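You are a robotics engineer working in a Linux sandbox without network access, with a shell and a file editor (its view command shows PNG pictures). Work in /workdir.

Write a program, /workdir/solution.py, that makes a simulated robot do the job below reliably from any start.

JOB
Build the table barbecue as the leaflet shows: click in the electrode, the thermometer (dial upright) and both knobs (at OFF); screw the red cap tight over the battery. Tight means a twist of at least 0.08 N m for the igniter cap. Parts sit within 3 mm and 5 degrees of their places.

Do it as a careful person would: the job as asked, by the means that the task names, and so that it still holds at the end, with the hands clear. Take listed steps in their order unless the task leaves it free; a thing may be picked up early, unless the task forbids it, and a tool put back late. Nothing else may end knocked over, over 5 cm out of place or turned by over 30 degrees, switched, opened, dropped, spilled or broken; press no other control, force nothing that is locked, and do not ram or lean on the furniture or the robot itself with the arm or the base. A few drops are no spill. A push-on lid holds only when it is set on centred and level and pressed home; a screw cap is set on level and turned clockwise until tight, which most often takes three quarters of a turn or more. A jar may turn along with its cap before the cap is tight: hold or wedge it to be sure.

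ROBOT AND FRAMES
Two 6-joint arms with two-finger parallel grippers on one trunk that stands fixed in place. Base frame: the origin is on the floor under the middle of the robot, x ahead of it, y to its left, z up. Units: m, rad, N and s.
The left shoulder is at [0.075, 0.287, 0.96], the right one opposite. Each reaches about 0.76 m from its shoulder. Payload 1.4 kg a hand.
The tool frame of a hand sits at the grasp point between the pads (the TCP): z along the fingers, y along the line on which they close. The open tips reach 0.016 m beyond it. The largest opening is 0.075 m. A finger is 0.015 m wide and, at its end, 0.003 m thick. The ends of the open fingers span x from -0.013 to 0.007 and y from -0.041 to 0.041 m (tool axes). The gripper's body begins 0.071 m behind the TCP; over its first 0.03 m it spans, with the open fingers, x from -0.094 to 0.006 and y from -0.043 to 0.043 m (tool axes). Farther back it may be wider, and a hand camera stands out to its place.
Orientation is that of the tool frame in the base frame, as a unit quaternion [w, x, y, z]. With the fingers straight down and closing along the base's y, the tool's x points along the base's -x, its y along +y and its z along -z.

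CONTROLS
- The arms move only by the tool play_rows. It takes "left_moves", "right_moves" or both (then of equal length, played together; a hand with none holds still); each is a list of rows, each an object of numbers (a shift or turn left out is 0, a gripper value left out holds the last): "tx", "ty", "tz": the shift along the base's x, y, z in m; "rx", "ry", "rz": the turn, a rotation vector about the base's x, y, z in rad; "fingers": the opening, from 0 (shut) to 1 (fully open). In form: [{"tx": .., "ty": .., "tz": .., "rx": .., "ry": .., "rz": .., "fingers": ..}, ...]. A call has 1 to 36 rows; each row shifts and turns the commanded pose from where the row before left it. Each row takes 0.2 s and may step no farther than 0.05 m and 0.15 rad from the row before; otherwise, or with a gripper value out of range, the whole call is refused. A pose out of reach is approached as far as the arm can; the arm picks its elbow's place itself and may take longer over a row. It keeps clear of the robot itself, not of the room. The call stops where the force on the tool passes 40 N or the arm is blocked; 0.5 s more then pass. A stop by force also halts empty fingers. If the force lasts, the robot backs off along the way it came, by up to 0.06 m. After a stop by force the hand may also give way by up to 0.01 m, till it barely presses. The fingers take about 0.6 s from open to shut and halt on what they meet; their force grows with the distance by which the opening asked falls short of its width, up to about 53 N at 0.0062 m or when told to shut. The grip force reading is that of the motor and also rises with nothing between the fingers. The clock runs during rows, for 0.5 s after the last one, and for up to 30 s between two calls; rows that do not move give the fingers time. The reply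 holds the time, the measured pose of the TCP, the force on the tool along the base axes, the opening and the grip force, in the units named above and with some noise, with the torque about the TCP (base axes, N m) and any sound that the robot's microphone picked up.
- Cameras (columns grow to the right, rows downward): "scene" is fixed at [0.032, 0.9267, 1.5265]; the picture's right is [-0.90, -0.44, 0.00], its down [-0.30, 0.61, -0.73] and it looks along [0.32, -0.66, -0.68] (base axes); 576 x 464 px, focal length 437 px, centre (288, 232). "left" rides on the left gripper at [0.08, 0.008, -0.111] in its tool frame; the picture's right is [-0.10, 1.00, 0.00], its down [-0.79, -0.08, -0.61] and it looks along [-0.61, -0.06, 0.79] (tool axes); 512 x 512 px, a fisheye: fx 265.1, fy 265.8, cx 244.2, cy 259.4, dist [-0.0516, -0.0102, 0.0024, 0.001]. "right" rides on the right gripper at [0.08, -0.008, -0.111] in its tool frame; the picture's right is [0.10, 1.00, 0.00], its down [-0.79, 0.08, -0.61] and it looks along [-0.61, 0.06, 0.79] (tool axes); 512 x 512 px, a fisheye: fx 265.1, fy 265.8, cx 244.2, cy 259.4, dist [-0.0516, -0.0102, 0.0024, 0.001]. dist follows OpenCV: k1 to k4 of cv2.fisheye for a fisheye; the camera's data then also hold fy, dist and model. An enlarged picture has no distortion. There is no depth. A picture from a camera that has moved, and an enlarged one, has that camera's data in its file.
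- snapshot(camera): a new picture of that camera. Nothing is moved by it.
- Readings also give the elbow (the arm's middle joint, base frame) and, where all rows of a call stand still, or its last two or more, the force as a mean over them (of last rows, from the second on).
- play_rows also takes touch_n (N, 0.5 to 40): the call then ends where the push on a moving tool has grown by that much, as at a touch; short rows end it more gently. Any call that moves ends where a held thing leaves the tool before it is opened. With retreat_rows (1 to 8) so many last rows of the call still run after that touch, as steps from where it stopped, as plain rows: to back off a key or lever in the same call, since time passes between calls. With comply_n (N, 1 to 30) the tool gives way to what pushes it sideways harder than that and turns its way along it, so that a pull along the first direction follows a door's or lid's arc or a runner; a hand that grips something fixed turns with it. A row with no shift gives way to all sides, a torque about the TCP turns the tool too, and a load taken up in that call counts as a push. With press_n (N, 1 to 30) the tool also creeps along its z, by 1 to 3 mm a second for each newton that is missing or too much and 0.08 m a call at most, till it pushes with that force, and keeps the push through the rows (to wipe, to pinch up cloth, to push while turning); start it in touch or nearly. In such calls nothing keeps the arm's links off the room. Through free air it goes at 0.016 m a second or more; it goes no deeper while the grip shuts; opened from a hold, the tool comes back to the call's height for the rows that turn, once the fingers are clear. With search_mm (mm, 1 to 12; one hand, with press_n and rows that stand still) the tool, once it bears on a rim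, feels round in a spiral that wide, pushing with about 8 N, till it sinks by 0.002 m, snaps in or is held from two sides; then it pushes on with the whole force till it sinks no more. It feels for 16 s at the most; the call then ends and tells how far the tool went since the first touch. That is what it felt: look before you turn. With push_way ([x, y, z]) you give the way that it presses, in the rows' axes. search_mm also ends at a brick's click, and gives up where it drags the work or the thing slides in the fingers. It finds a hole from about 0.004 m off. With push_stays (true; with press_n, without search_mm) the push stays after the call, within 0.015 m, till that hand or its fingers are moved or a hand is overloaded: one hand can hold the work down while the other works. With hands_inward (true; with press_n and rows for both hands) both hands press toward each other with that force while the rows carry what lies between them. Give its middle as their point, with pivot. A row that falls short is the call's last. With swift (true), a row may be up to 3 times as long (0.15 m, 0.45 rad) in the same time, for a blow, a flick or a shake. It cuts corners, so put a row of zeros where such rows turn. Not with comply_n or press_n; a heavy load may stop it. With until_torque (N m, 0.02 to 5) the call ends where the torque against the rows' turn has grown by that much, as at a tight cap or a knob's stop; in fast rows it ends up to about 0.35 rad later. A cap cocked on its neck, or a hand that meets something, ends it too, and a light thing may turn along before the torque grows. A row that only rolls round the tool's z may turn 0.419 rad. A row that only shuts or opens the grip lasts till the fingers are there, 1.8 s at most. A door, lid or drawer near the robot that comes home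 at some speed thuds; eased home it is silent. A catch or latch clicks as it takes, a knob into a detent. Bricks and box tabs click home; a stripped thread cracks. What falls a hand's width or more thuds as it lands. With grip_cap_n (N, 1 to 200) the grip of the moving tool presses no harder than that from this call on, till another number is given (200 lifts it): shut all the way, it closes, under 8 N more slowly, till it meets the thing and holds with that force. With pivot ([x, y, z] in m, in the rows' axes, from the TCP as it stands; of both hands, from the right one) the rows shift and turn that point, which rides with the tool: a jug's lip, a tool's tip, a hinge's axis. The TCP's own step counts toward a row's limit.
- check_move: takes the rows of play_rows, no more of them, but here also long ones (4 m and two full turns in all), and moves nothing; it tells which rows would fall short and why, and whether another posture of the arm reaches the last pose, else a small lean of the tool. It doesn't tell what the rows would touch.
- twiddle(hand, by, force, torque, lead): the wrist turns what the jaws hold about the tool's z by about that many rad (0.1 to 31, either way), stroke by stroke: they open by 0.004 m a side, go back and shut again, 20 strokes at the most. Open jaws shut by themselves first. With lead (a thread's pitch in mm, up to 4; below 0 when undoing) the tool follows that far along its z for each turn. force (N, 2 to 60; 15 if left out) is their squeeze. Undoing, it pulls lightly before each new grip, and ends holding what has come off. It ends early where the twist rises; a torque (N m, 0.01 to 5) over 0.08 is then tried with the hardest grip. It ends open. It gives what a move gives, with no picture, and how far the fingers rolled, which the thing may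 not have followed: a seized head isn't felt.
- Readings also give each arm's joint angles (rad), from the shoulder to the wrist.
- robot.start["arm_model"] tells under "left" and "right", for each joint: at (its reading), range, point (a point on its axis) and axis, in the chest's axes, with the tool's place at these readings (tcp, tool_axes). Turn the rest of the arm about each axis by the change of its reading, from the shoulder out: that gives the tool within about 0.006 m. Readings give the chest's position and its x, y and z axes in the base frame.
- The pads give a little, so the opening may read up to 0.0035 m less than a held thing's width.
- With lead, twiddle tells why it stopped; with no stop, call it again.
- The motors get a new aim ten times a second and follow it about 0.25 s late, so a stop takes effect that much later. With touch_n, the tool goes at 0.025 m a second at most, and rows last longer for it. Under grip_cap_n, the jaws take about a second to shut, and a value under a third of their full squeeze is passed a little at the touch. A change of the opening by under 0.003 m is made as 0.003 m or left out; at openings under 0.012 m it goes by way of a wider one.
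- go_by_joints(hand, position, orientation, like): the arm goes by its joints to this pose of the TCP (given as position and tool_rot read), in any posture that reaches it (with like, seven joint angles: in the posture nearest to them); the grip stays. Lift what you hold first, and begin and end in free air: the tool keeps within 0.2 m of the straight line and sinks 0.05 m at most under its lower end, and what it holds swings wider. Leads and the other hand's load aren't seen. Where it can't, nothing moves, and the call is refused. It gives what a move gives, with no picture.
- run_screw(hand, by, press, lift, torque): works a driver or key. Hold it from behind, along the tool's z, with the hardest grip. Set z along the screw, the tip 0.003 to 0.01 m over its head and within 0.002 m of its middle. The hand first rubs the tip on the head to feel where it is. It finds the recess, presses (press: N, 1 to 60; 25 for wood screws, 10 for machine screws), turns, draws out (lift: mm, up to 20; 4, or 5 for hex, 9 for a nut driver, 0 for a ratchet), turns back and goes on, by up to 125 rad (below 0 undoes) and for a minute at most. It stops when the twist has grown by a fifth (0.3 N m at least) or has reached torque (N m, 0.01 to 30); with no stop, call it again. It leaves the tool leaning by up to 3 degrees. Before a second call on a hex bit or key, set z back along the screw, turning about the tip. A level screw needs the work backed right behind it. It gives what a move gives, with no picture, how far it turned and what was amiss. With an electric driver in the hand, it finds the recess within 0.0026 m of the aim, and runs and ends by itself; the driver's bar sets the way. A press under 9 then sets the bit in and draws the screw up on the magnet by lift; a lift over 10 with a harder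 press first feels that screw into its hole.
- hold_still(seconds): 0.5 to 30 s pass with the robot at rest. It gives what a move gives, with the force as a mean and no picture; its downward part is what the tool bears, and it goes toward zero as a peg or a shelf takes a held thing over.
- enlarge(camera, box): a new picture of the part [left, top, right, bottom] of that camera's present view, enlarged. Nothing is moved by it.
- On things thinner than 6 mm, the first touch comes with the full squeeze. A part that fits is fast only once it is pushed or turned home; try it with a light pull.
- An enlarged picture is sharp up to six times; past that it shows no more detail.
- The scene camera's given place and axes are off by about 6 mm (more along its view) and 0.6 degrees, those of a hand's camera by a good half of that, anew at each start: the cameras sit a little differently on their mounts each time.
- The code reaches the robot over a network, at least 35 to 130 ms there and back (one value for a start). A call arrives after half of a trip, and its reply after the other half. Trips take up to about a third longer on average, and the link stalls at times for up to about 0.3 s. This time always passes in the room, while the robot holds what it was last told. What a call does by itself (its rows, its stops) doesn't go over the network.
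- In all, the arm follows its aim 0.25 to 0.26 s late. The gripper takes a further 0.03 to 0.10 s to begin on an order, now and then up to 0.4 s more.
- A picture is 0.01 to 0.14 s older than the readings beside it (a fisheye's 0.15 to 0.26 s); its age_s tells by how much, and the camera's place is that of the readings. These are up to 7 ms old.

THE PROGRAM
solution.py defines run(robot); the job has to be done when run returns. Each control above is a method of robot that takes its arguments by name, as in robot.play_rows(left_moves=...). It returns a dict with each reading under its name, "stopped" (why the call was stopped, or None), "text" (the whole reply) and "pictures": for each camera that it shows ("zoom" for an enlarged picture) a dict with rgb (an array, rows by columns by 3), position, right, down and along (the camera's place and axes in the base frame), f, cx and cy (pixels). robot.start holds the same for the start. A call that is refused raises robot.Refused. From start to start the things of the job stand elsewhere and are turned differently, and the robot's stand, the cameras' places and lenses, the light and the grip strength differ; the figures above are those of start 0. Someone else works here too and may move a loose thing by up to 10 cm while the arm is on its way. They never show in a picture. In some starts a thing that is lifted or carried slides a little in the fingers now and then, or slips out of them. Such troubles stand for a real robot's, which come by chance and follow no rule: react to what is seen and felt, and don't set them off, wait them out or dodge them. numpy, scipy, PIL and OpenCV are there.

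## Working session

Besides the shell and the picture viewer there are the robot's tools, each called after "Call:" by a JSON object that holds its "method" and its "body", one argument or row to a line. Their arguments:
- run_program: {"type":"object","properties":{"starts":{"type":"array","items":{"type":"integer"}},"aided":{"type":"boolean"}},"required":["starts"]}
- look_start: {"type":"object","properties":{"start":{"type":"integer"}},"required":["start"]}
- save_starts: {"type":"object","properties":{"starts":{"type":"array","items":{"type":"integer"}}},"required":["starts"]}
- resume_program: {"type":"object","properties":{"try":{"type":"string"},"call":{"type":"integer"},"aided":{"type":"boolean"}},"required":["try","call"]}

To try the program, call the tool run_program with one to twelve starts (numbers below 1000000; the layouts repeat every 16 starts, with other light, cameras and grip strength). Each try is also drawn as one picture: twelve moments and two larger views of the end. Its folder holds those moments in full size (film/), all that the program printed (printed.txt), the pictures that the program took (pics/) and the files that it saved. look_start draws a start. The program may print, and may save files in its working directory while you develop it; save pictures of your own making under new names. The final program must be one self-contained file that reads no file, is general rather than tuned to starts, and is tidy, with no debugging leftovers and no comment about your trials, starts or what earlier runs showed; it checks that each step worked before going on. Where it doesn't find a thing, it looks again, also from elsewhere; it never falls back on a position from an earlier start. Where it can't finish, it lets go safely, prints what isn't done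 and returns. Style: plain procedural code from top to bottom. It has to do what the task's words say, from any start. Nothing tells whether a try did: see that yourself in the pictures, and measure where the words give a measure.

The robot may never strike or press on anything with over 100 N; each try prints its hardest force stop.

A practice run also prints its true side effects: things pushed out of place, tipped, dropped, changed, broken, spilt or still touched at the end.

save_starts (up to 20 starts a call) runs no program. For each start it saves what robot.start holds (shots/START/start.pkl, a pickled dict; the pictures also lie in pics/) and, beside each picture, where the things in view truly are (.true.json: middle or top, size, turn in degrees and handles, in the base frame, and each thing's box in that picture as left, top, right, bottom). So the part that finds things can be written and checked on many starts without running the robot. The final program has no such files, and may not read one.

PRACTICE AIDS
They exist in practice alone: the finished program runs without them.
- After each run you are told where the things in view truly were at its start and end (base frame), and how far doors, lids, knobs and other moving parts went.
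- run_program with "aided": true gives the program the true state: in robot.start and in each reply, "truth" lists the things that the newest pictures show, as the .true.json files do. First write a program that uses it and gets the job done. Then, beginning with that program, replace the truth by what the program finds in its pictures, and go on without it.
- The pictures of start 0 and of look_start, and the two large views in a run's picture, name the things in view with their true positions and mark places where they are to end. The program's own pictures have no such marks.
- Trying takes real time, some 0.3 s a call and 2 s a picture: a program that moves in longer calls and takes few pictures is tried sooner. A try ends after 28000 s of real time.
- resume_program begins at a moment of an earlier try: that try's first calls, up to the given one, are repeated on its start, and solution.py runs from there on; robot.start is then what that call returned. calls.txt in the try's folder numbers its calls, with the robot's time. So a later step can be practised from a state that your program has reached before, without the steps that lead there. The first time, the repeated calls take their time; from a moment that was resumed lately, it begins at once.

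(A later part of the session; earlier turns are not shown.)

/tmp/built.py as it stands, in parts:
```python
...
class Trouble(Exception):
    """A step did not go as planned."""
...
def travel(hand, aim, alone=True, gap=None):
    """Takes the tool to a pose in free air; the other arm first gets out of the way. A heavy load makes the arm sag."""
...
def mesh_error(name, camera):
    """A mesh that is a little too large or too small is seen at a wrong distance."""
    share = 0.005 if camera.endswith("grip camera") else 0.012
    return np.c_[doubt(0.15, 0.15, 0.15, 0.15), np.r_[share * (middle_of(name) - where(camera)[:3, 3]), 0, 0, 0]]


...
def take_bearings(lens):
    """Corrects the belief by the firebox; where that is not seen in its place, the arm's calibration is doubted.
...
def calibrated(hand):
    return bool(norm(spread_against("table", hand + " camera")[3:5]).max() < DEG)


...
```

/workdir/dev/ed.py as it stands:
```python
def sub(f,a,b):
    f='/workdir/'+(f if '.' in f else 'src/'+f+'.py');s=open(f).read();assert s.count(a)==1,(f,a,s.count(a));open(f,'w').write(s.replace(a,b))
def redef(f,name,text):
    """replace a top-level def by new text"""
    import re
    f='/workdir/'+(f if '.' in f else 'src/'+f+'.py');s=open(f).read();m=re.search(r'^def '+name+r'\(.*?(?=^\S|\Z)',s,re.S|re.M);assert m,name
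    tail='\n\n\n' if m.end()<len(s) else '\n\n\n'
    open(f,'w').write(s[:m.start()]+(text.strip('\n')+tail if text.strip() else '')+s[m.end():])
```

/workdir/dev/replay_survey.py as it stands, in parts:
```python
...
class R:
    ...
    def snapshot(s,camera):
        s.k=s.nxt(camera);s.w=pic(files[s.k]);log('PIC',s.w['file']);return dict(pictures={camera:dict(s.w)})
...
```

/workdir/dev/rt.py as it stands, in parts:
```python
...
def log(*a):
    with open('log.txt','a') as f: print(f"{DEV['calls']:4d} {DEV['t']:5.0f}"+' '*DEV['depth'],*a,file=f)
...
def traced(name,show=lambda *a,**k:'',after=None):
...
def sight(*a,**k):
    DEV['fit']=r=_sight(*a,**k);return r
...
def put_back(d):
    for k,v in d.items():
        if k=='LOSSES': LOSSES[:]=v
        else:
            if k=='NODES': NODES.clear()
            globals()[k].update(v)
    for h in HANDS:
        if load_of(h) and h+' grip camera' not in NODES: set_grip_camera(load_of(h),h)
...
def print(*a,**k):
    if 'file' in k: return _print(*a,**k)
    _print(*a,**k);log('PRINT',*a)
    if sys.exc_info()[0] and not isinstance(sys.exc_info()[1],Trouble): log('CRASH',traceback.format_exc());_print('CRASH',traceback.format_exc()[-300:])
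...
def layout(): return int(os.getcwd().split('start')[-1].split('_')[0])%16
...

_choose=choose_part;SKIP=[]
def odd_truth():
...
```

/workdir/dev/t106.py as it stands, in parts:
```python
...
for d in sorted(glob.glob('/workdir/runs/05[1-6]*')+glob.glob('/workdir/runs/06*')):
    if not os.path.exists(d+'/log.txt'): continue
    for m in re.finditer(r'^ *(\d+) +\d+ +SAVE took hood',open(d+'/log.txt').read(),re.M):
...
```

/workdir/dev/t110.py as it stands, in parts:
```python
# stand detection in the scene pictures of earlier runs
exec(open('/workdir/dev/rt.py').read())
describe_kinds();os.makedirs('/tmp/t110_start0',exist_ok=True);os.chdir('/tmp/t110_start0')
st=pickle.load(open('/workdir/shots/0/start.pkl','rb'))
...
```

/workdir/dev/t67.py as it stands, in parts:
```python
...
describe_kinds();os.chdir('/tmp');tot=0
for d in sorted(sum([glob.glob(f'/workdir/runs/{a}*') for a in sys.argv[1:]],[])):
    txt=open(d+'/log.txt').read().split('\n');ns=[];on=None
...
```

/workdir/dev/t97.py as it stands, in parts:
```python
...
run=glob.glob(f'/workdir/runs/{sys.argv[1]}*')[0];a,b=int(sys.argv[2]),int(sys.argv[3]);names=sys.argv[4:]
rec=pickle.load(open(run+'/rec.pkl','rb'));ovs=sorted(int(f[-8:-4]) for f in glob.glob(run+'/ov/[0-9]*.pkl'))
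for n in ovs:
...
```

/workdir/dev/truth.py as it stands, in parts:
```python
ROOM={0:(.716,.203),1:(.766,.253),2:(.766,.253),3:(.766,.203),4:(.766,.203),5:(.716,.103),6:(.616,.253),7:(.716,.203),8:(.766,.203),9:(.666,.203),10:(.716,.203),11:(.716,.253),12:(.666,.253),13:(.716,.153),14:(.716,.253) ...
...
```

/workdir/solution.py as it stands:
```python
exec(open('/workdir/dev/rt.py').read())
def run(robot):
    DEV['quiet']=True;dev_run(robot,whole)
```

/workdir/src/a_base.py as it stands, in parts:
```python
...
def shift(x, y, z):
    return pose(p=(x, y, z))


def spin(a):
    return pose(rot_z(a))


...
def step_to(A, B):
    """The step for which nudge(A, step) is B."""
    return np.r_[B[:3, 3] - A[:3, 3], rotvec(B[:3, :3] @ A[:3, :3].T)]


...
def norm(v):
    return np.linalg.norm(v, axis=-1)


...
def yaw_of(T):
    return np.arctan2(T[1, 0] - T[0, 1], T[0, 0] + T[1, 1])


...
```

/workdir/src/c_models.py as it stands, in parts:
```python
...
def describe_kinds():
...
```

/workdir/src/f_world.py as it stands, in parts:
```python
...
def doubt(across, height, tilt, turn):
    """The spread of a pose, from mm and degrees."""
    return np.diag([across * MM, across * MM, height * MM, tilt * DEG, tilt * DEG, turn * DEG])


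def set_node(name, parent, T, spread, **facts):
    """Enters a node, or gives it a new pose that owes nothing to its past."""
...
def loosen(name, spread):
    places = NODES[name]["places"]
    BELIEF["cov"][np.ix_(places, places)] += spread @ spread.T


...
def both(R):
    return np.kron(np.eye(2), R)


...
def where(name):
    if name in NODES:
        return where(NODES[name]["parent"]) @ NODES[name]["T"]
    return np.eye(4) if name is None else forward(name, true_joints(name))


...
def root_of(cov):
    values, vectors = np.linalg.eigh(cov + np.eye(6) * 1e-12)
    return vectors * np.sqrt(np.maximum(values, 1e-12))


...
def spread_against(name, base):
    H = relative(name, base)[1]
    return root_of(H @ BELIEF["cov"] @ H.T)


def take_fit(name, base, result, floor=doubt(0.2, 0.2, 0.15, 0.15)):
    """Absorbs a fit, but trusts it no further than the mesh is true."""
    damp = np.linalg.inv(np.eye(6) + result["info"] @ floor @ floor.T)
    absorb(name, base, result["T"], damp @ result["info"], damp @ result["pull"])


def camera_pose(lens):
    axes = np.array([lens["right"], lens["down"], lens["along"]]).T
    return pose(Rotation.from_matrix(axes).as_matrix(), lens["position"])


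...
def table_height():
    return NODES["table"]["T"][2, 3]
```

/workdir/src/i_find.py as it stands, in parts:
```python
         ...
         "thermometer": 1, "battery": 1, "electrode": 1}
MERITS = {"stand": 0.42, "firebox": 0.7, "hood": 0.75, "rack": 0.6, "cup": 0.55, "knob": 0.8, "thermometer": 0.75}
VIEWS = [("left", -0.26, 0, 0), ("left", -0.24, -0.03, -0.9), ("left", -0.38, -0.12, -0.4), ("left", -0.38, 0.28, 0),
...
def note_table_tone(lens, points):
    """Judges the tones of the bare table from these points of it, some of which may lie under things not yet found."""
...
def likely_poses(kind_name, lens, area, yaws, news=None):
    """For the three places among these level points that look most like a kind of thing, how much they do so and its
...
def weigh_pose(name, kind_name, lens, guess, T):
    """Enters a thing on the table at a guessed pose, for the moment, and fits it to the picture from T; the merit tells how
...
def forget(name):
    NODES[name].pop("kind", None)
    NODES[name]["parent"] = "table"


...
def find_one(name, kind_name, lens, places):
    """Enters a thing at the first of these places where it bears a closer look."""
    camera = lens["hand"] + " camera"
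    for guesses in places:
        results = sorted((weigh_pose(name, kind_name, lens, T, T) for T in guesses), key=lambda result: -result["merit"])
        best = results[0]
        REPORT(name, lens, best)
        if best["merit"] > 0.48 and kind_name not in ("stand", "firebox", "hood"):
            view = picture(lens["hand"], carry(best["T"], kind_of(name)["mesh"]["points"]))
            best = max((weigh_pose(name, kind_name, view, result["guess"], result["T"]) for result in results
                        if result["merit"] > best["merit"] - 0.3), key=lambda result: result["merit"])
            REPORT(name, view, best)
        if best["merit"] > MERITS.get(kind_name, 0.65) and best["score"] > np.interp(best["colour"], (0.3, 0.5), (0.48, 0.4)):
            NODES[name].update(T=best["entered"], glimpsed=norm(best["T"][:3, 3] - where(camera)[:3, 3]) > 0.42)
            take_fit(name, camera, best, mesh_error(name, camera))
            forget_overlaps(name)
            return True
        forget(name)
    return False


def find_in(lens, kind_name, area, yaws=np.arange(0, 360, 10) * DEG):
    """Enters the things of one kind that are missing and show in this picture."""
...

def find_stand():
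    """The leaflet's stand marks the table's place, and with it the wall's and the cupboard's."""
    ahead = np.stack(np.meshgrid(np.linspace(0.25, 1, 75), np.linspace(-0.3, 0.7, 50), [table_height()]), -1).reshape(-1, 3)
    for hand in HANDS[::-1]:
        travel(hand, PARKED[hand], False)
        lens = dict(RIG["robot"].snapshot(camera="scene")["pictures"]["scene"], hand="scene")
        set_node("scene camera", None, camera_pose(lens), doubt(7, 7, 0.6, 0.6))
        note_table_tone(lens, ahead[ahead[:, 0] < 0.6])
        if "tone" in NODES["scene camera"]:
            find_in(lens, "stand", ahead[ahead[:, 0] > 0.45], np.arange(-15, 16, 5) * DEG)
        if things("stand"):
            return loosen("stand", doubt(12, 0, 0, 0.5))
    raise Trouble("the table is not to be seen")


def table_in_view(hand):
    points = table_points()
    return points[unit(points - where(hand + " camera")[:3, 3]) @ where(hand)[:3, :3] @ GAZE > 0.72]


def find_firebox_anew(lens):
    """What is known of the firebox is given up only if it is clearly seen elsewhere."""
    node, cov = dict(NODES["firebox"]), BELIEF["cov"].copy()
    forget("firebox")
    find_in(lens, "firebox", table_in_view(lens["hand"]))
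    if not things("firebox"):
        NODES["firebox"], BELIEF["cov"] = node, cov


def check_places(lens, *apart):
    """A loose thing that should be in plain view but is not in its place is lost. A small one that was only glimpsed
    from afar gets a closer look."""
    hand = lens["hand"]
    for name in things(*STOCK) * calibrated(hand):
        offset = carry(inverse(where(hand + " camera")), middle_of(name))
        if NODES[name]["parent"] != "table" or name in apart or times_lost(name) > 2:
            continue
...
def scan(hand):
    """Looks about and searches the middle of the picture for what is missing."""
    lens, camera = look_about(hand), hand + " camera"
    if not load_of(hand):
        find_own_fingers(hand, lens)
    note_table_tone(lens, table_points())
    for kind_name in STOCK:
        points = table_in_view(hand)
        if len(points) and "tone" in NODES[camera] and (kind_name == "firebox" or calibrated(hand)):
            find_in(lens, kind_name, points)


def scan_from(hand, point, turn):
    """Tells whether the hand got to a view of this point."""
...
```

View /workdir/v/a.png

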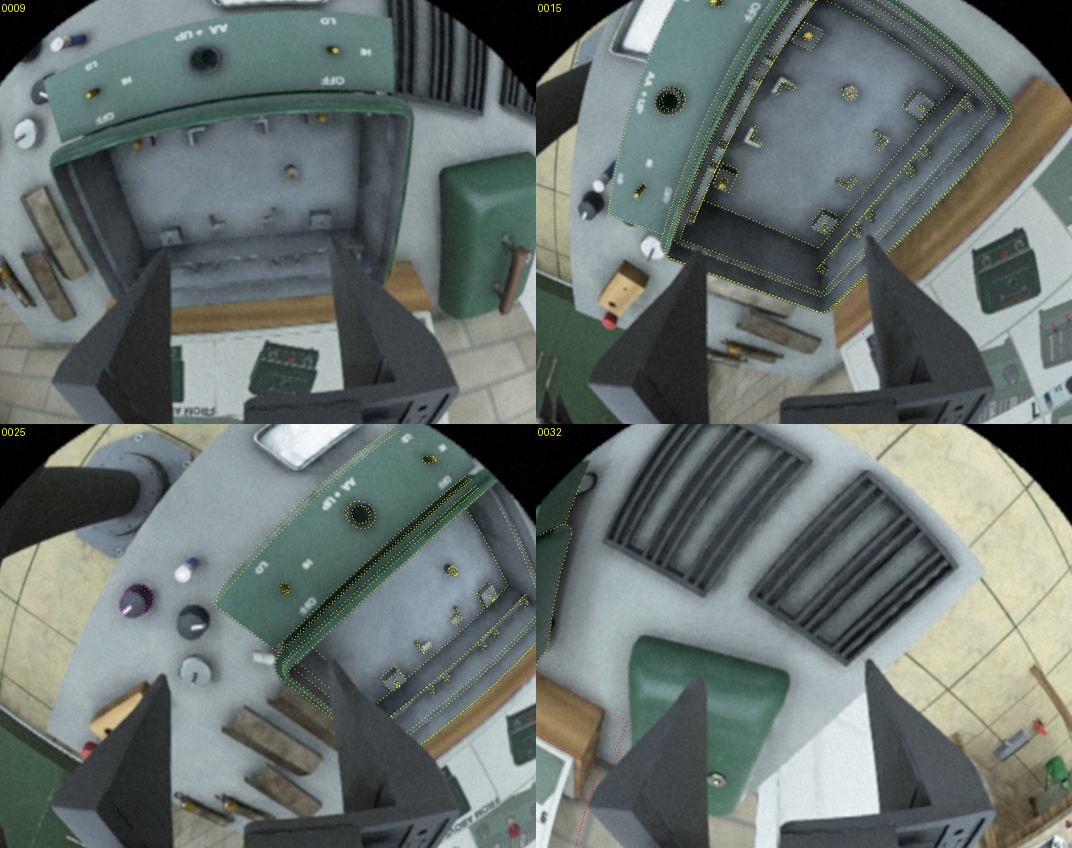

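```bash
cd /workdir && cat > dev/t113.py <<'EOF'
exec(open('/workdir/dev/rt.py').read())
describe_kinds();os.makedirs('/tmp/t110_start0',exist_ok=True);os.chdir('/tmp/t110_start0')
for d in sorted(sum([glob.glob(f'/workdir/runs/{a}*') for a in sys.argv[1:]],[])):
    L=int(d.split('start')[1])%16;o=np.array(ROOM[L])+(.0124,.0064-.01-.05*(L==11))
    end=int([l for l in open(d+'/log.txt') if 'FOUND' in l][0].split()[0]);fs=[f for f in sorted(glob.glob(d+'/ov/[0-9]*.pkl')) if int(f[-8:-4])<=min(end,75)]
    out=[]
    for i,f in enumerate(fs):
        lens,st=pickle.load(open(f,'rb'))
        if 'box' in lens: continue
        put_back(pickle.loads(pickle.load(open(fs[1],'rb'))[1] if i==0 else st))
        if i: take_bearings(lens)
        if not calibrated(lens['hand']): continue
        cam=lens['hand']+' camera';known=np.c_[spread_against('stand',cam),mesh_error('stand',cam)]
        first=sight('stand',lens,where('stand'),root_of(known@known.T),1)
        if first['count']<40 or (first['score']>.55 and i): continue
        t=time.time();R=[sight('stand',lens,shift(x,y,0)@where('stand'),doubt(20,1.5,.2,2),1) for x in np.linspace(-.1,.1,5) for y in np.linspace(-.1,.1,5)]
        b=max(R,key=lambda r:r['score']*(r['count']>40))
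        out.append(f"[{int(f[-8:-4])}] {((first['T'][:2,3]-o)/MM).astype(int)} {first['score']:.2f}/{first['count']}>{((b['T'][:2,3]-o)/MM).astype(int)} {b['score']:.2f}/{b['count']}")
    print(d[-12:],*out[:4],f'{time.time()-t:.1f}s')
EOF
(OMP_NUM_THREADS=1 timeout 500 python dev/t113.py 064 062 > /tmp/o1 2>&1 & OMP_NUM_THREADS=1 timeout 500 python dev/t113.py 065 063 > /tmp/o2 2>&1; wait); cat /tmp/o1 /tmp/o2
```

```text
062_start113 [8] [ 0 -1] 0.79/105>[ 0 -1] 0.79/105 [41] [ 1 -3] 0.44/95>[ 2 11] 0.90/73 3.2s
062_start116 [16] [-1 -3] 0.82/116>[-1 -3] 0.82/116 3.8s
062_start118 [18] [-5 15] 0.83/66>[-5 16] 0.83/66 [34] [0 0] 0.43/94>[ 1 12] 0.75/97 [40] [0 3] 0.50/135>[ 1 13] 0.71/127 3.2s
062_start120 [20] [-2  2] 0.85/112>[-2  2] 0.85/112 [47] [ 1 24] 0.49/86>[0 9] 0.72/94 [53] [ 2 31] 0.44/182>[   2 -101] 0.79/90 [58] [ 2 32] 0.50/135>[ 1 -3] 0.79/159 0.7s
062_start121 [14] [-4 -5] 0.90/55>[-4 -5] 0.90/55 [50] [0 1] 0.55/105>[ 0 10] 0.72/81 3.3s
062_start125 [9] [ -4 -13] 0.82/102>[ -4 -13] 0.82/101 [38] [-4 -5] 0.51/70>[-3  6] 0.77/64 4.0s
064_start128 [16] [-1 13] 0.85/76>[-1 13] 0.85/75 [43] [0 0] 0.53/97>[ 1 11] 0.84/93 3.1s
064_start129 [9] [0 0] 0.81/100>[0 0] 0.81/100 [32] [-1 48] 0.43/95>[2 6] 0.78/106 [39] [ 2 39] 0.37/103>[ 3 12] 0.74/103 [46] [ 2 47] 0.52/114>[  3 -34] 0.86/82 0.7s
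064_start130 [14] [ 0 14] 0.73/96>[0 3] 0.74/95 [34] [-1 39] 0.42/115>[-1  5] 0.81/131 [44] [-8 47] 0.44/80>[-1  8] 0.76/109 [51] [ 0 43] 0.53/165>[  0 -47] 0.92/86 0.7s
064_start131 [14] [ 0 12] 0.85/102>[-1 12] 0.84/102 [45] [0 2] 0.53/96>[ 0 14] 0.87/93 3.3s
064_start132 [15] [8 1] 0.85/111>[ 0 -3] 0.82/110 [42] [0 1] 0.54/90>[ 0 13] 0.87/76 [51] [  0 -15] 0.26/148>[37 -4] 0.76/142 [53] [17  5] 0.50/51>[ 14 -42] 0.81/51 0.7s
064_start133 [16] [ 0 -5] 0.79/122>[ 0 -5] 0.79/122 3.2s
063_start119 [17] [-2 16] 0.91/110>[-2 16] 0.91/110 7.7s
063_start122 [15] [-5 -2] 0.88/85>[-5 -2] 0.88/85 [42] [0 0] 0.51/75>[ 0 10] 0.75/68 3.3s
063_start124 [9] [-6  7] 0.84/69>[-6  7] 0.84/69 [32] [-1  1] 0.52/115>[-1 12] 0.75/89 4.0s
063_start125 [9] [ -4 -12] 0.83/102>[ -4 -13] 0.82/101 [36] [-4 -5] 0.53/69>[-3  5] 0.79/64 3.6s
063_start126 [14] [-2  5] 0.78/87>[-1  5] 0.77/87 [43] [ 0 -4] 0.46/111>[0 7] 0.84/89 5.9s
063_start127 [9] [-2 13] 0.82/81>[-2 13] 0.82/81 3.8s
065_start134 [15] [-6 14] 0.87/63>[-6 14] 0.87/63 [36] [-2  0] 0.51/97>[ 0 11] 0.75/100 4.1s
065_start135 [19] [ 0 14] 0.85/118>[ 0 14] 0.85/118 [44] [ 0 -2] 0.55/89>[0 9] 0.79/85 3.5s
065_start136 [18] [-1  2] 0.81/98>[-1  2] 0.81/98 [45] [ 1 45] 0.40/92>[ 1 10] 0.74/108 [50] [ 2 46] 0.39/104>[-1  0] 0.83/57 [53] [-9 40] 0.46/129>[  0 118] 0.83/42 1.2s
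065_start137 [17] [-6 -3] 0.89/53>[-5 -3] 0.89/53 7.7s
065_start138 [10] [ 57 -79] 0.31/124>[-9  2] 0.89/118 [25] [ 71 -62] 0.13/99>[-4  0] 0.84/51 [35] [ 48 -28] 0.37/93>[-5 -3] 0.84/85 [44] [48 14] 0.37/72>[-3  5] 0.84/64 0.6s
065_start139 [16] [-2 -5] 0.78/76>[-1 -5] 0.78/76 [43] [ 0 -7] 0.53/76>[0 7] 0.76/66 3.1s
```

```bash
cd /workdir && cat > /tmp/e.py <<'EOF'
exec(open('/workdir/dev/ed.py').read())
redef('i_find','find_stand','''
def find_stand():
    """The leaflet's stand marks the table's place, and with it the wall's and the cupboard's. It is sought in the scene
    camera's picture, with one arm out of the way and, unless it shows well then, with both."""
    ahead = np.stack(np.meshgrid(np.linspace(0.25, 1, 75), np.linspace(-0.3, 0.7, 50), [table_height()]), -1).reshape(-1, 3)
    best = dict(merit=0.0)
    for hand in HANDS[::-1]:
        travel(hand, PARKED[hand], False)
        lens = dict(RIG["robot"].snapshot(camera="scene")["pictures"]["scene"], hand="scene")
        set_node("scene camera", None, camera_pose(lens), doubt(7, 7, 0.6, 0.6))
        note_table_tone(lens, ahead[ahead[:, 0] < 0.6])
        if "tone" not in NODES["scene camera"]:
            continue
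        for _, group in likely_poses("stand", lens, ahead[ahead[:, 0] > 0.45], np.arange(-5, 6, 5) * DEG):
            for x, y in itertools.product((0, -0.06, 0.06), repeat=2):
                T = shift(*group[0][:3, 3] + (x, y, 0))
                best = max(best, weigh_pose("stand", "stand", lens, T, T), key=lambda result: result["merit"])
                forget("stand")
        if best["merit"] > 0.6:
            break
    if best["merit"] < 0.4:
        raise Trouble("the table is not to be seen")
    set_node("stand", "table", shift(*best["T"][:2, 3], 0) @ spin(yaw_of(best["T"])), doubt(20, 0.3, 0.05, 1), kind="stand",
             glimpsed=True)


def confirm_stand(lens):
    """The scene camera can mistake how far off the stand is, so a hand's camera seeks it all round that place."""
    camera, T, steps = lens["hand"] + " camera", where("stand"), np.linspace(-0.1, 0.1, 5)
    best = max((sight("stand", lens, shift(x, y, 0) @ T, doubt(20, 1.5, 0.2, 2), 1) for x in steps for y in steps),
               key=lambda result: result["score"] * (result["count"] > 40) - 0.5 * norm(step_to(T, result["T"])[:2]))
    if best["score"] > 0.66 and best["count"] > 40:
        loosen("stand", doubt(50, 0, 0, 2))
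        take_fit("stand", camera, best, mesh_error("stand", camera))
        NODES["stand"]["glimpsed"] = False
''')
sub('i_find','''    for kind_name in STOCK:
        points = table_in_view(hand)
        if len(points) and "tone" in NODES[camera] and (kind_name == "firebox" or calibrated(hand)):
            find_in(lens, kind_name, points)
''','''    for kind_name in STOCK:
        points = table_in_view(hand)
        if len(points) and "tone" in NODES[camera] and (kind_name == "firebox" or calibrated(hand)):
            find_in(lens, kind_name, points)
        if kind_name == "firebox" and calibrated(hand) and NODES["stand"]["glimpsed"]:
            confirm_stand(lens)
''')
sub('i_find','MERITS = {"stand": 0.42, "firebox"','MERITS = {"firebox"')
sub('i_find','kind_name not in ("stand", "firebox", "hood")','kind_name not in ("firebox", "hood")')
EOF
python /tmp/e.py; grep -n "fallen \|FIND_FALLEN\|cand rack\|TAKE cup\|PLAN_FETCH" runs/065_start138/log.txt | sed -n 14,60p | cut -c1-170; cat src/i_gone.py
```

```text
149:  46    83 cand rack 44 W m 0.76 s 0.64 c 0.40 b -0.14 v 0.86 err nan nan
150:  47    83 cand rack 47 Z m 0.65 s 0.44 c 0.51 b 0.17 v 0.87 err nan nan
600: 214   390 TAKE cup right cost 3.1
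622: 231   416  FIND_FALLEN cup
705: 260   470  FIND_FALLEN cup
718: 270   503   fallen cup m 0.33 r 0.66 pool 8 at [721.7 147.9 785.3] tilt 120 true [([0.315, 0.01, 0.751], 0)]
719: 270   503  FIND_FALLEN cup
729: 279   548   fallen cup m 0.52 r 0.81 pool 9 at [718.6  40.1 794.8] tilt 123 true [([0.315, 0.01, 0.751], 0)]
730: 279   548  FIND_FALLEN cup
743: 288   588   fallen cup m 0.31 r 0.71 pool 9 at [615.4  51.4 833.5] tilt 96 true [([0.315, 0.01, 0.751], 0)]
744: 288   588  FIND_FALLEN cup
760: 296   628   fallen cup m 0.20 r 0.49 pool 5 at [610.9 476.5 842.8] tilt 82 true [([0.315, 0.01, 0.751], 0)]
761: 296   628  FIND_FALLEN cup
773: 306   666   fallen cup m 0.63 r 0.87 pool 18 at [746.4 480.9 792.4] tilt 142 true [([0.315, 0.01, 0.751], 0)]
779: 309   689  cand rack 309 W m 0.47 s 0.37 c 0.31 b -0.09 v 0.81 err nan nan
780: 309   689  cand rack 309 W m 0.47 s 0.37 c 0.31 b -0.09 v 0.81 err nan nan
781: 309   689  cand rack 309 W m 0.34 s 0.34 c 0.64 b -0.83 v 0.94 err nan nan
790: 311   694  cand rack 311 W m 0.45 s 0.30 c 0.59 b -0.30 v 1.00 err nan nan
791: 311   694  cand rack 311 W m 0.10 s 0.22 c 0.41 b -0.93 v 0.89 err nan nan
792: 311   694  cand rack 311 W m 0.20 s 0.21 c 0.54 b -0.76 v 0.99 err nan nan
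801: 313   700  cand rack 313 W m 0.22 s 0.16 c 0.46 b -0.40 v 1.00 err nan nan
802: 313   700  cand rack 313 W m 0.00 s 0.33 c 0.55 b -0.76 v 0.75 err nan nan
803: 313   700  cand rack 313 W m 0.25 s 0.21 c 0.62 b -0.70 v 0.96 err nan nan
810: 314   700 PLAN_FETCH cup
817: 316   706  FIND_FALLEN cup
824: 325   731   fallen cup m 0.57 r 0.87 pool 17 at [770.2 460.4 778.6] tilt 138 true [([0.315, 0.01, 0.751], 0)]
829: 327   751  cand rack 327 W m 0.60 s 0.41 c 0.49 b -0.00 v 1.00 err nan nan
830: 328   751  cand rack 328 Z m 0.46 s 0.26 c 0.50 b 0.08 v 1.00 err nan nan
831: 328   751  cand rack 327 W m 0.00 s 0.43 c 0.50 b -0.34 v 0.55 err nan nan
832: 328   751  cand rack 327 W m 0.41 s 0.26 c 0.54 b -0.23 v 0.87 err nan nan
845: 332   760  cand rack 332 W m 0.00 s 0.40 c 0.58 b -0.60 v 0.73 err nan nan
846: 332   760  cand rack 332 W m 0.07 s 0.21 c 0.33 b -0.91 v 0.82 err nan nan
847: 332   760  cand rack 332 W m 0.31 s 0.30 c 0.59 b -0.75 v 0.81 err nan nan
860: 335   767  cand rack 335 W m 0.98 s 0.75 c 0.58 b 0.27 v 0.81 err nan nan
861: 336   767  cand rack 336 Z m 0.00 s 0.69 c 0.73 b 0.34 v 0.77 err nan nan
862: 336   767  cand rack 335 W m 0.38 s 0.28 c 0.61 b -0.50 v 0.97 err nan nan
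863: 336   767  cand rack 335 W m 0.55 s 0.44 c 0.63 b -0.49 v 0.96 err nan nan
864: 337   767  cand rack 337 Z m 0.52 s 0.30 c 0.55 b 0.06 v 1.00 err nan nan
877: 340   775  cand rack 340 W m 0.00 s 0.38 c 0.09 b -0.25 v 0.43 err nan nan
878: 340   775  cand rack 340 W m 0.00 s 0.41 c 0.61 b -0.80 v 0.51 err nan nan
879: 340   775  cand rack 340 W m 0.00 s 0.38 c 0.08 b -0.20 v 0.42 err nan nan
888: 342   780  cand rack 342 W m 0.40 s 0.33 c 0.59 b -0.58 v 1.00 err nan nan
889: 342   780  cand rack 342 W m 0.33 s 0.27 c 0.26 b -0.14 v 0.80 err nan nan
890: 342   780  cand rack 342 W m 0.00 s 0.18 c 0.55 b -0.93 v 0.72 err nan nan
911: 350   796  FIND_FALLEN cup
922: 360   828   fallen cup m 0.40 r 0.79 pool 6 at [584.2 296.6 896.6] tilt 104 true [([0.315, 0.01, 0.751], 0)]
923: 360   828  FIND_FALLEN cup
# ---------------------------------------------------------------- finding what has fallen or was moved

ASIDES = np.array([(0, 0, 0), (0, 0.09, 0), (0, -0.09, 0), (-0.08, 0, 0), (0.05, 0.05, 0)])
BETWEEN_VIEWS = doubt(1, 1, 0.4, 0.4)
TIPPED = {"cup": (90, 180), "burner": (97, -97), "tent": (153.6,), "knob": (100, 180), "cap": (90, 180)}


def fallen_guesses(name, lens, area):
    """Likely poses of a thing that lies any way up over these points of the table, on it or on top of other things."""
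    kind_name, news, places = name.split()[0], unexplained(lens), []
    bodies = [(kind_of(thing)["shell"], where(thing)) for thing in things()]
    for height in (0, 0.03, 0.065, 0.1, 0.16):
        borne = clearance(area[:, None] + (height - 0.01) * UP, bodies, 1) < size_of(kind_name) / 3
        level = (area + height * UP)[borne | (height == 0)]
        if len(level):
            places += likely_poses(kind_name, lens, level, np.arange(0, 360, 10) * DEG, news)
    return [T for _, group in sorted(places, key=lambda place: -place[0])[:4] for T in group]


def sharpest(name, T, view):
    """Of the pictures from one place, the last that shows the whole thing, or else the first."""
    points = carry(T, kind_of(name)["mesh"]["points"])
    return next((lens for lens in view[::-1] if in_picture(lens, project(lens, carry(inverse(lens["outlook"][0]), points))).all()),
                view[0])


def resting_like(name, T):
    """The poses at rest on the table, right way up or not, of a thing that is seen about this pose."""
    facts, kind_name, poses = kind_of(name), NODES[name]["kind"], []
    length = np.cross(UP, T[:3, 2]) if is_round(kind_name) else T[:3, 1]
    for tilt in [tilt_of(rest) for rest in facts["rests"]] + list(np.radians(TIPPED.get(kind_name, ()))):
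        for half in (0, np.pi)[:1 + (kind_name in ("burner", "hood") or abs(np.sin(tilt)) > 0.1)]:
            S = spin(np.arctan2(-length[0], length[1]) + half) @ pose(rot_y(tilt))
            place = carry(inverse(where("table")), middle_of(name, T)) - middle_of(name, S)
            poses.append(where("table") @ shift(*place[:2], -carry(S, facts["mesh"]["points"])[:, 2].min()) @ S)
    return poses


def weigh_fallen(name, T, views, at_rest=False):
    """Fits a thing to pictures from several places in turn; its rank also counts how many edges it explains, and that
    it lies askew only where something props it."""
    ray = np.r_[0.06 * (middle_of(name, T) - views[0][0]["outlook"][0][:3, 3]), 0, 0, 0]
    spread = doubt(4, 0.7, 0.5, 5) if at_rest else doubt(2 + 12 * size_of(NODES[name]["kind"]), 2, 9, 5)
    spread = np.c_[lever(T[:3, 3] - middle_of(name, T)) @ spread, ray * (not at_rest)]
    cov, floor, readings = spread @ spread.T, BETWEEN_VIEWS @ BETWEEN_VIEWS.T, []
    for view in views * 2:
        result = sight(name, sharpest(name, T, view), T, root_of(cov + floor), 2, 0.62)
        if result["count"] > 20:
            gain = cov @ np.linalg.solve(np.eye(6) + result["info"] @ floor, result["info"])
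            T, cov = result["T"], np.linalg.solve(np.eye(6) + gain, cov) * 1.5
    for view in views:
        lens = sharpest(name, T, view)
        result = sight(name, lens, T, BETWEEN_VIEWS, 1)
        colour, _, shown = colour_match(name, lens, result["T"])
        merit = result["score"] + 0.4 * colour + shape_bonus(name, lens, result)
        readings.append((merit, np.log(1 + result["count"] / 100), shown + 1e-3))
    merits, edges, shown = np.array(readings).T
    dots = carry(T, np.vstack([kind_of(name)["mesh"]["points"], kind_of(name)["shell"]["dots"]]))
    prop = clearance(dots, [(kind_of(thing)["shell"], where(thing)) for thing in things() if thing != name], 0.1)
    gap = min(prop, dots[:, 2].min() - table_height())
    merit = np.average(merits, weights=shown) - 10 * max(-gap - 0.004, gap - 0.015, 0) - max(0.5 - shown.mean(), 0)
    merit -= 0.1 * (not at_rest and prop > 0.01)
    return dict(T=T, merit=merit, rank=merit + 0.3 * edges.mean() + (0.1 if at_rest else 0.03 * (prop < 4 * MM)))


def enter_fallen(name, T):
    """Enters a thing at the pose found, or at rest on the table if it is all but there."""
    T, facts = inverse(where("table")) @ T, kind_of(name)
    low = carry(T, facts["mesh"]["points"])[:, 2].min()
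    rest = min(facts["rests"], key=lambda rest: abs(tilt_of(rest) - tilt_of(T)))
    if low < 5 * MM and abs(tilt_of(rest) - tilt_of(T)) < np.interp(size_of(NODES[name]["kind"]), (0.04, 0.15), (0.15, 0.05)):
        FALLEN.discard(name)
        R = rot(unit(np.cross(UP, T[:3, 2])) * (tilt_of(rest) - tilt_of(T))) @ T[:3, :3]
        set_node(name, "table", pose(R, (T[0, 3], T[1, 3], rest[2, 3])), doubt(2, 0.3, 0.1, 3), wander=WANDERS.get(name, ON_TABLE))
    else:
        FALLEN.add(name)
        set_node(name, "table", raised(T, max(-low, 0)), doubt(1.5, 1.5, 3, 3), wander=ASKEW)


def find_fallen(name, point):
    """Looks for a thing that may lie any way up near this point, and settles its pose by pictures from three places."""
    kind_name, hand, views, pool = name.split()[0], HANDS[int(point[1] < -0.03)], [], []
    area = table_points()[norm(table_points() - point) < 0.17]
    for aside in ASIDES:
        if len(views) == 3 or len(views) == 2 and not pool:
            break
        try:
            travel(hand, view_of(hand, point + aside, distances=(0.26, 0.22, 0.3, 0.34)))
        except Trouble:
            continue
        lens = look_about(hand)
        note_table_tone(lens, table_points())
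        guesses, view = fallen_guesses(name, lens, area), [dict(lens, outlook=outlook(name, lens))]
        set_node(name, "table", np.eye(4), ASKEW, kind=kind_name, seat=None)
        results = sorted((weigh_fallen(name, T, [view]) for T in guesses), key=lambda result: -result["rank"])
        pool += [(result, view) for result in results[:6] if result["merit"] > 0.42]
        if pool:
            point = middle_of(name, max((result for result, _ in pool), key=lambda result: result["rank"])["T"])
            ball = point + (0.5 * size_of(kind_name) + 0.012) * np.vstack([np.eye(3), -np.eye(3)])
            view.append(dict(picture(hand, ball), outlook=view[0]["outlook"]))
        views.append(view)
        forget(name)
    if pool and len(views) > 1:
        NODES[name]["kind"] = kind_name
        best = max((weigh_fallen(name, result["T"], sorted(views, key=lambda view: view is not own)) for result, own in pool),
                   key=lambda result: result["rank"])
        best = max([best] + [weigh_fallen(name, T, views, True) for T in resting_like(name, best["T"])],
                   key=lambda result: result["rank"])
        REPORT_FALLEN(name, best, views, pool)
        enter_fallen(name, best["T"]) if best["merit"] > (0.7 if kind_name == "tent" else 0.62) else forget(name)


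def search(wanted):
    """Looks for what has gone from its place: about that place first, then, if it is wanted now, all over the table."""
    back_off(busy_hand())
    RIG["surveyed"] = False
    for name in sorted(LOST, key=lambda name: name not in FALLEN):
        point = LOST[name]
        for turn, nearer in ((0, 0), (0.6, 0.05), (-0.6, -0.05)) * (name not in FALLEN):
            if name in missing():
                scan_from(HANDS[int(point[1] < -0.03)], point - (nearer, 0, 0), turn)
        if name in missing() and name.split()[0] in SEATS:
            find_fallen(name, point)
        del LOST[name]
    survey((0.2,), wanted)
    for _, x, y, _ in VIEWS:
        for name in set(missing()) & set(wanted) - {"firebox"}:
            find_fallen(name, carry(where("stand"), np.array([x, y, 0.03])))
    survey((-0.3, 0.7), wanted)
    RIG["surveyed"] = True
```

```bash
cd /workdir && cat dev/h_survey.py; cp dev/h_survey.py solution.py; python - <<'EOF'
exec(open('/workdir/dev/ed.py').read())
sub('dev/rt.py',"_choose=choose_part;SKIP=[]","""def _stand(tag): log(tag,(where('stand')[:2,3]-ROOM[layout()]-np.array([.0124,.0064-.01-.05*(layout()==11)]))/MM,'yaw %.1f'%(yaw_of(where('stand'))/DEG),NODES['stand']['glimpsed'])
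traced('find_stand',after=lambda r:_stand('STAND scene'));traced('confirm_stand',after=lambda r,l:_stand('STAND hand'))
_choose=choose_part;SKIP=[]""")
EOF
```

```text
exec(open('/workdir/dev/rt.py').read())
def _assemble():
    bad=['%s %.0f/%.0f'%((n,)+e) for n in things() if n!='stand' and NODES[n]['parent']=='table' for e in [truth_error(NODES[n]['kind'],where(n))] if not(e[0]<6 and e[1]<12)]
    _print('BAD',bad,'MISSING',missing())
def clear_hands(): pass
def open_seats(): return []
def run(robot):
    DEV['quiet']=True;dev_run(robot,whole)
```

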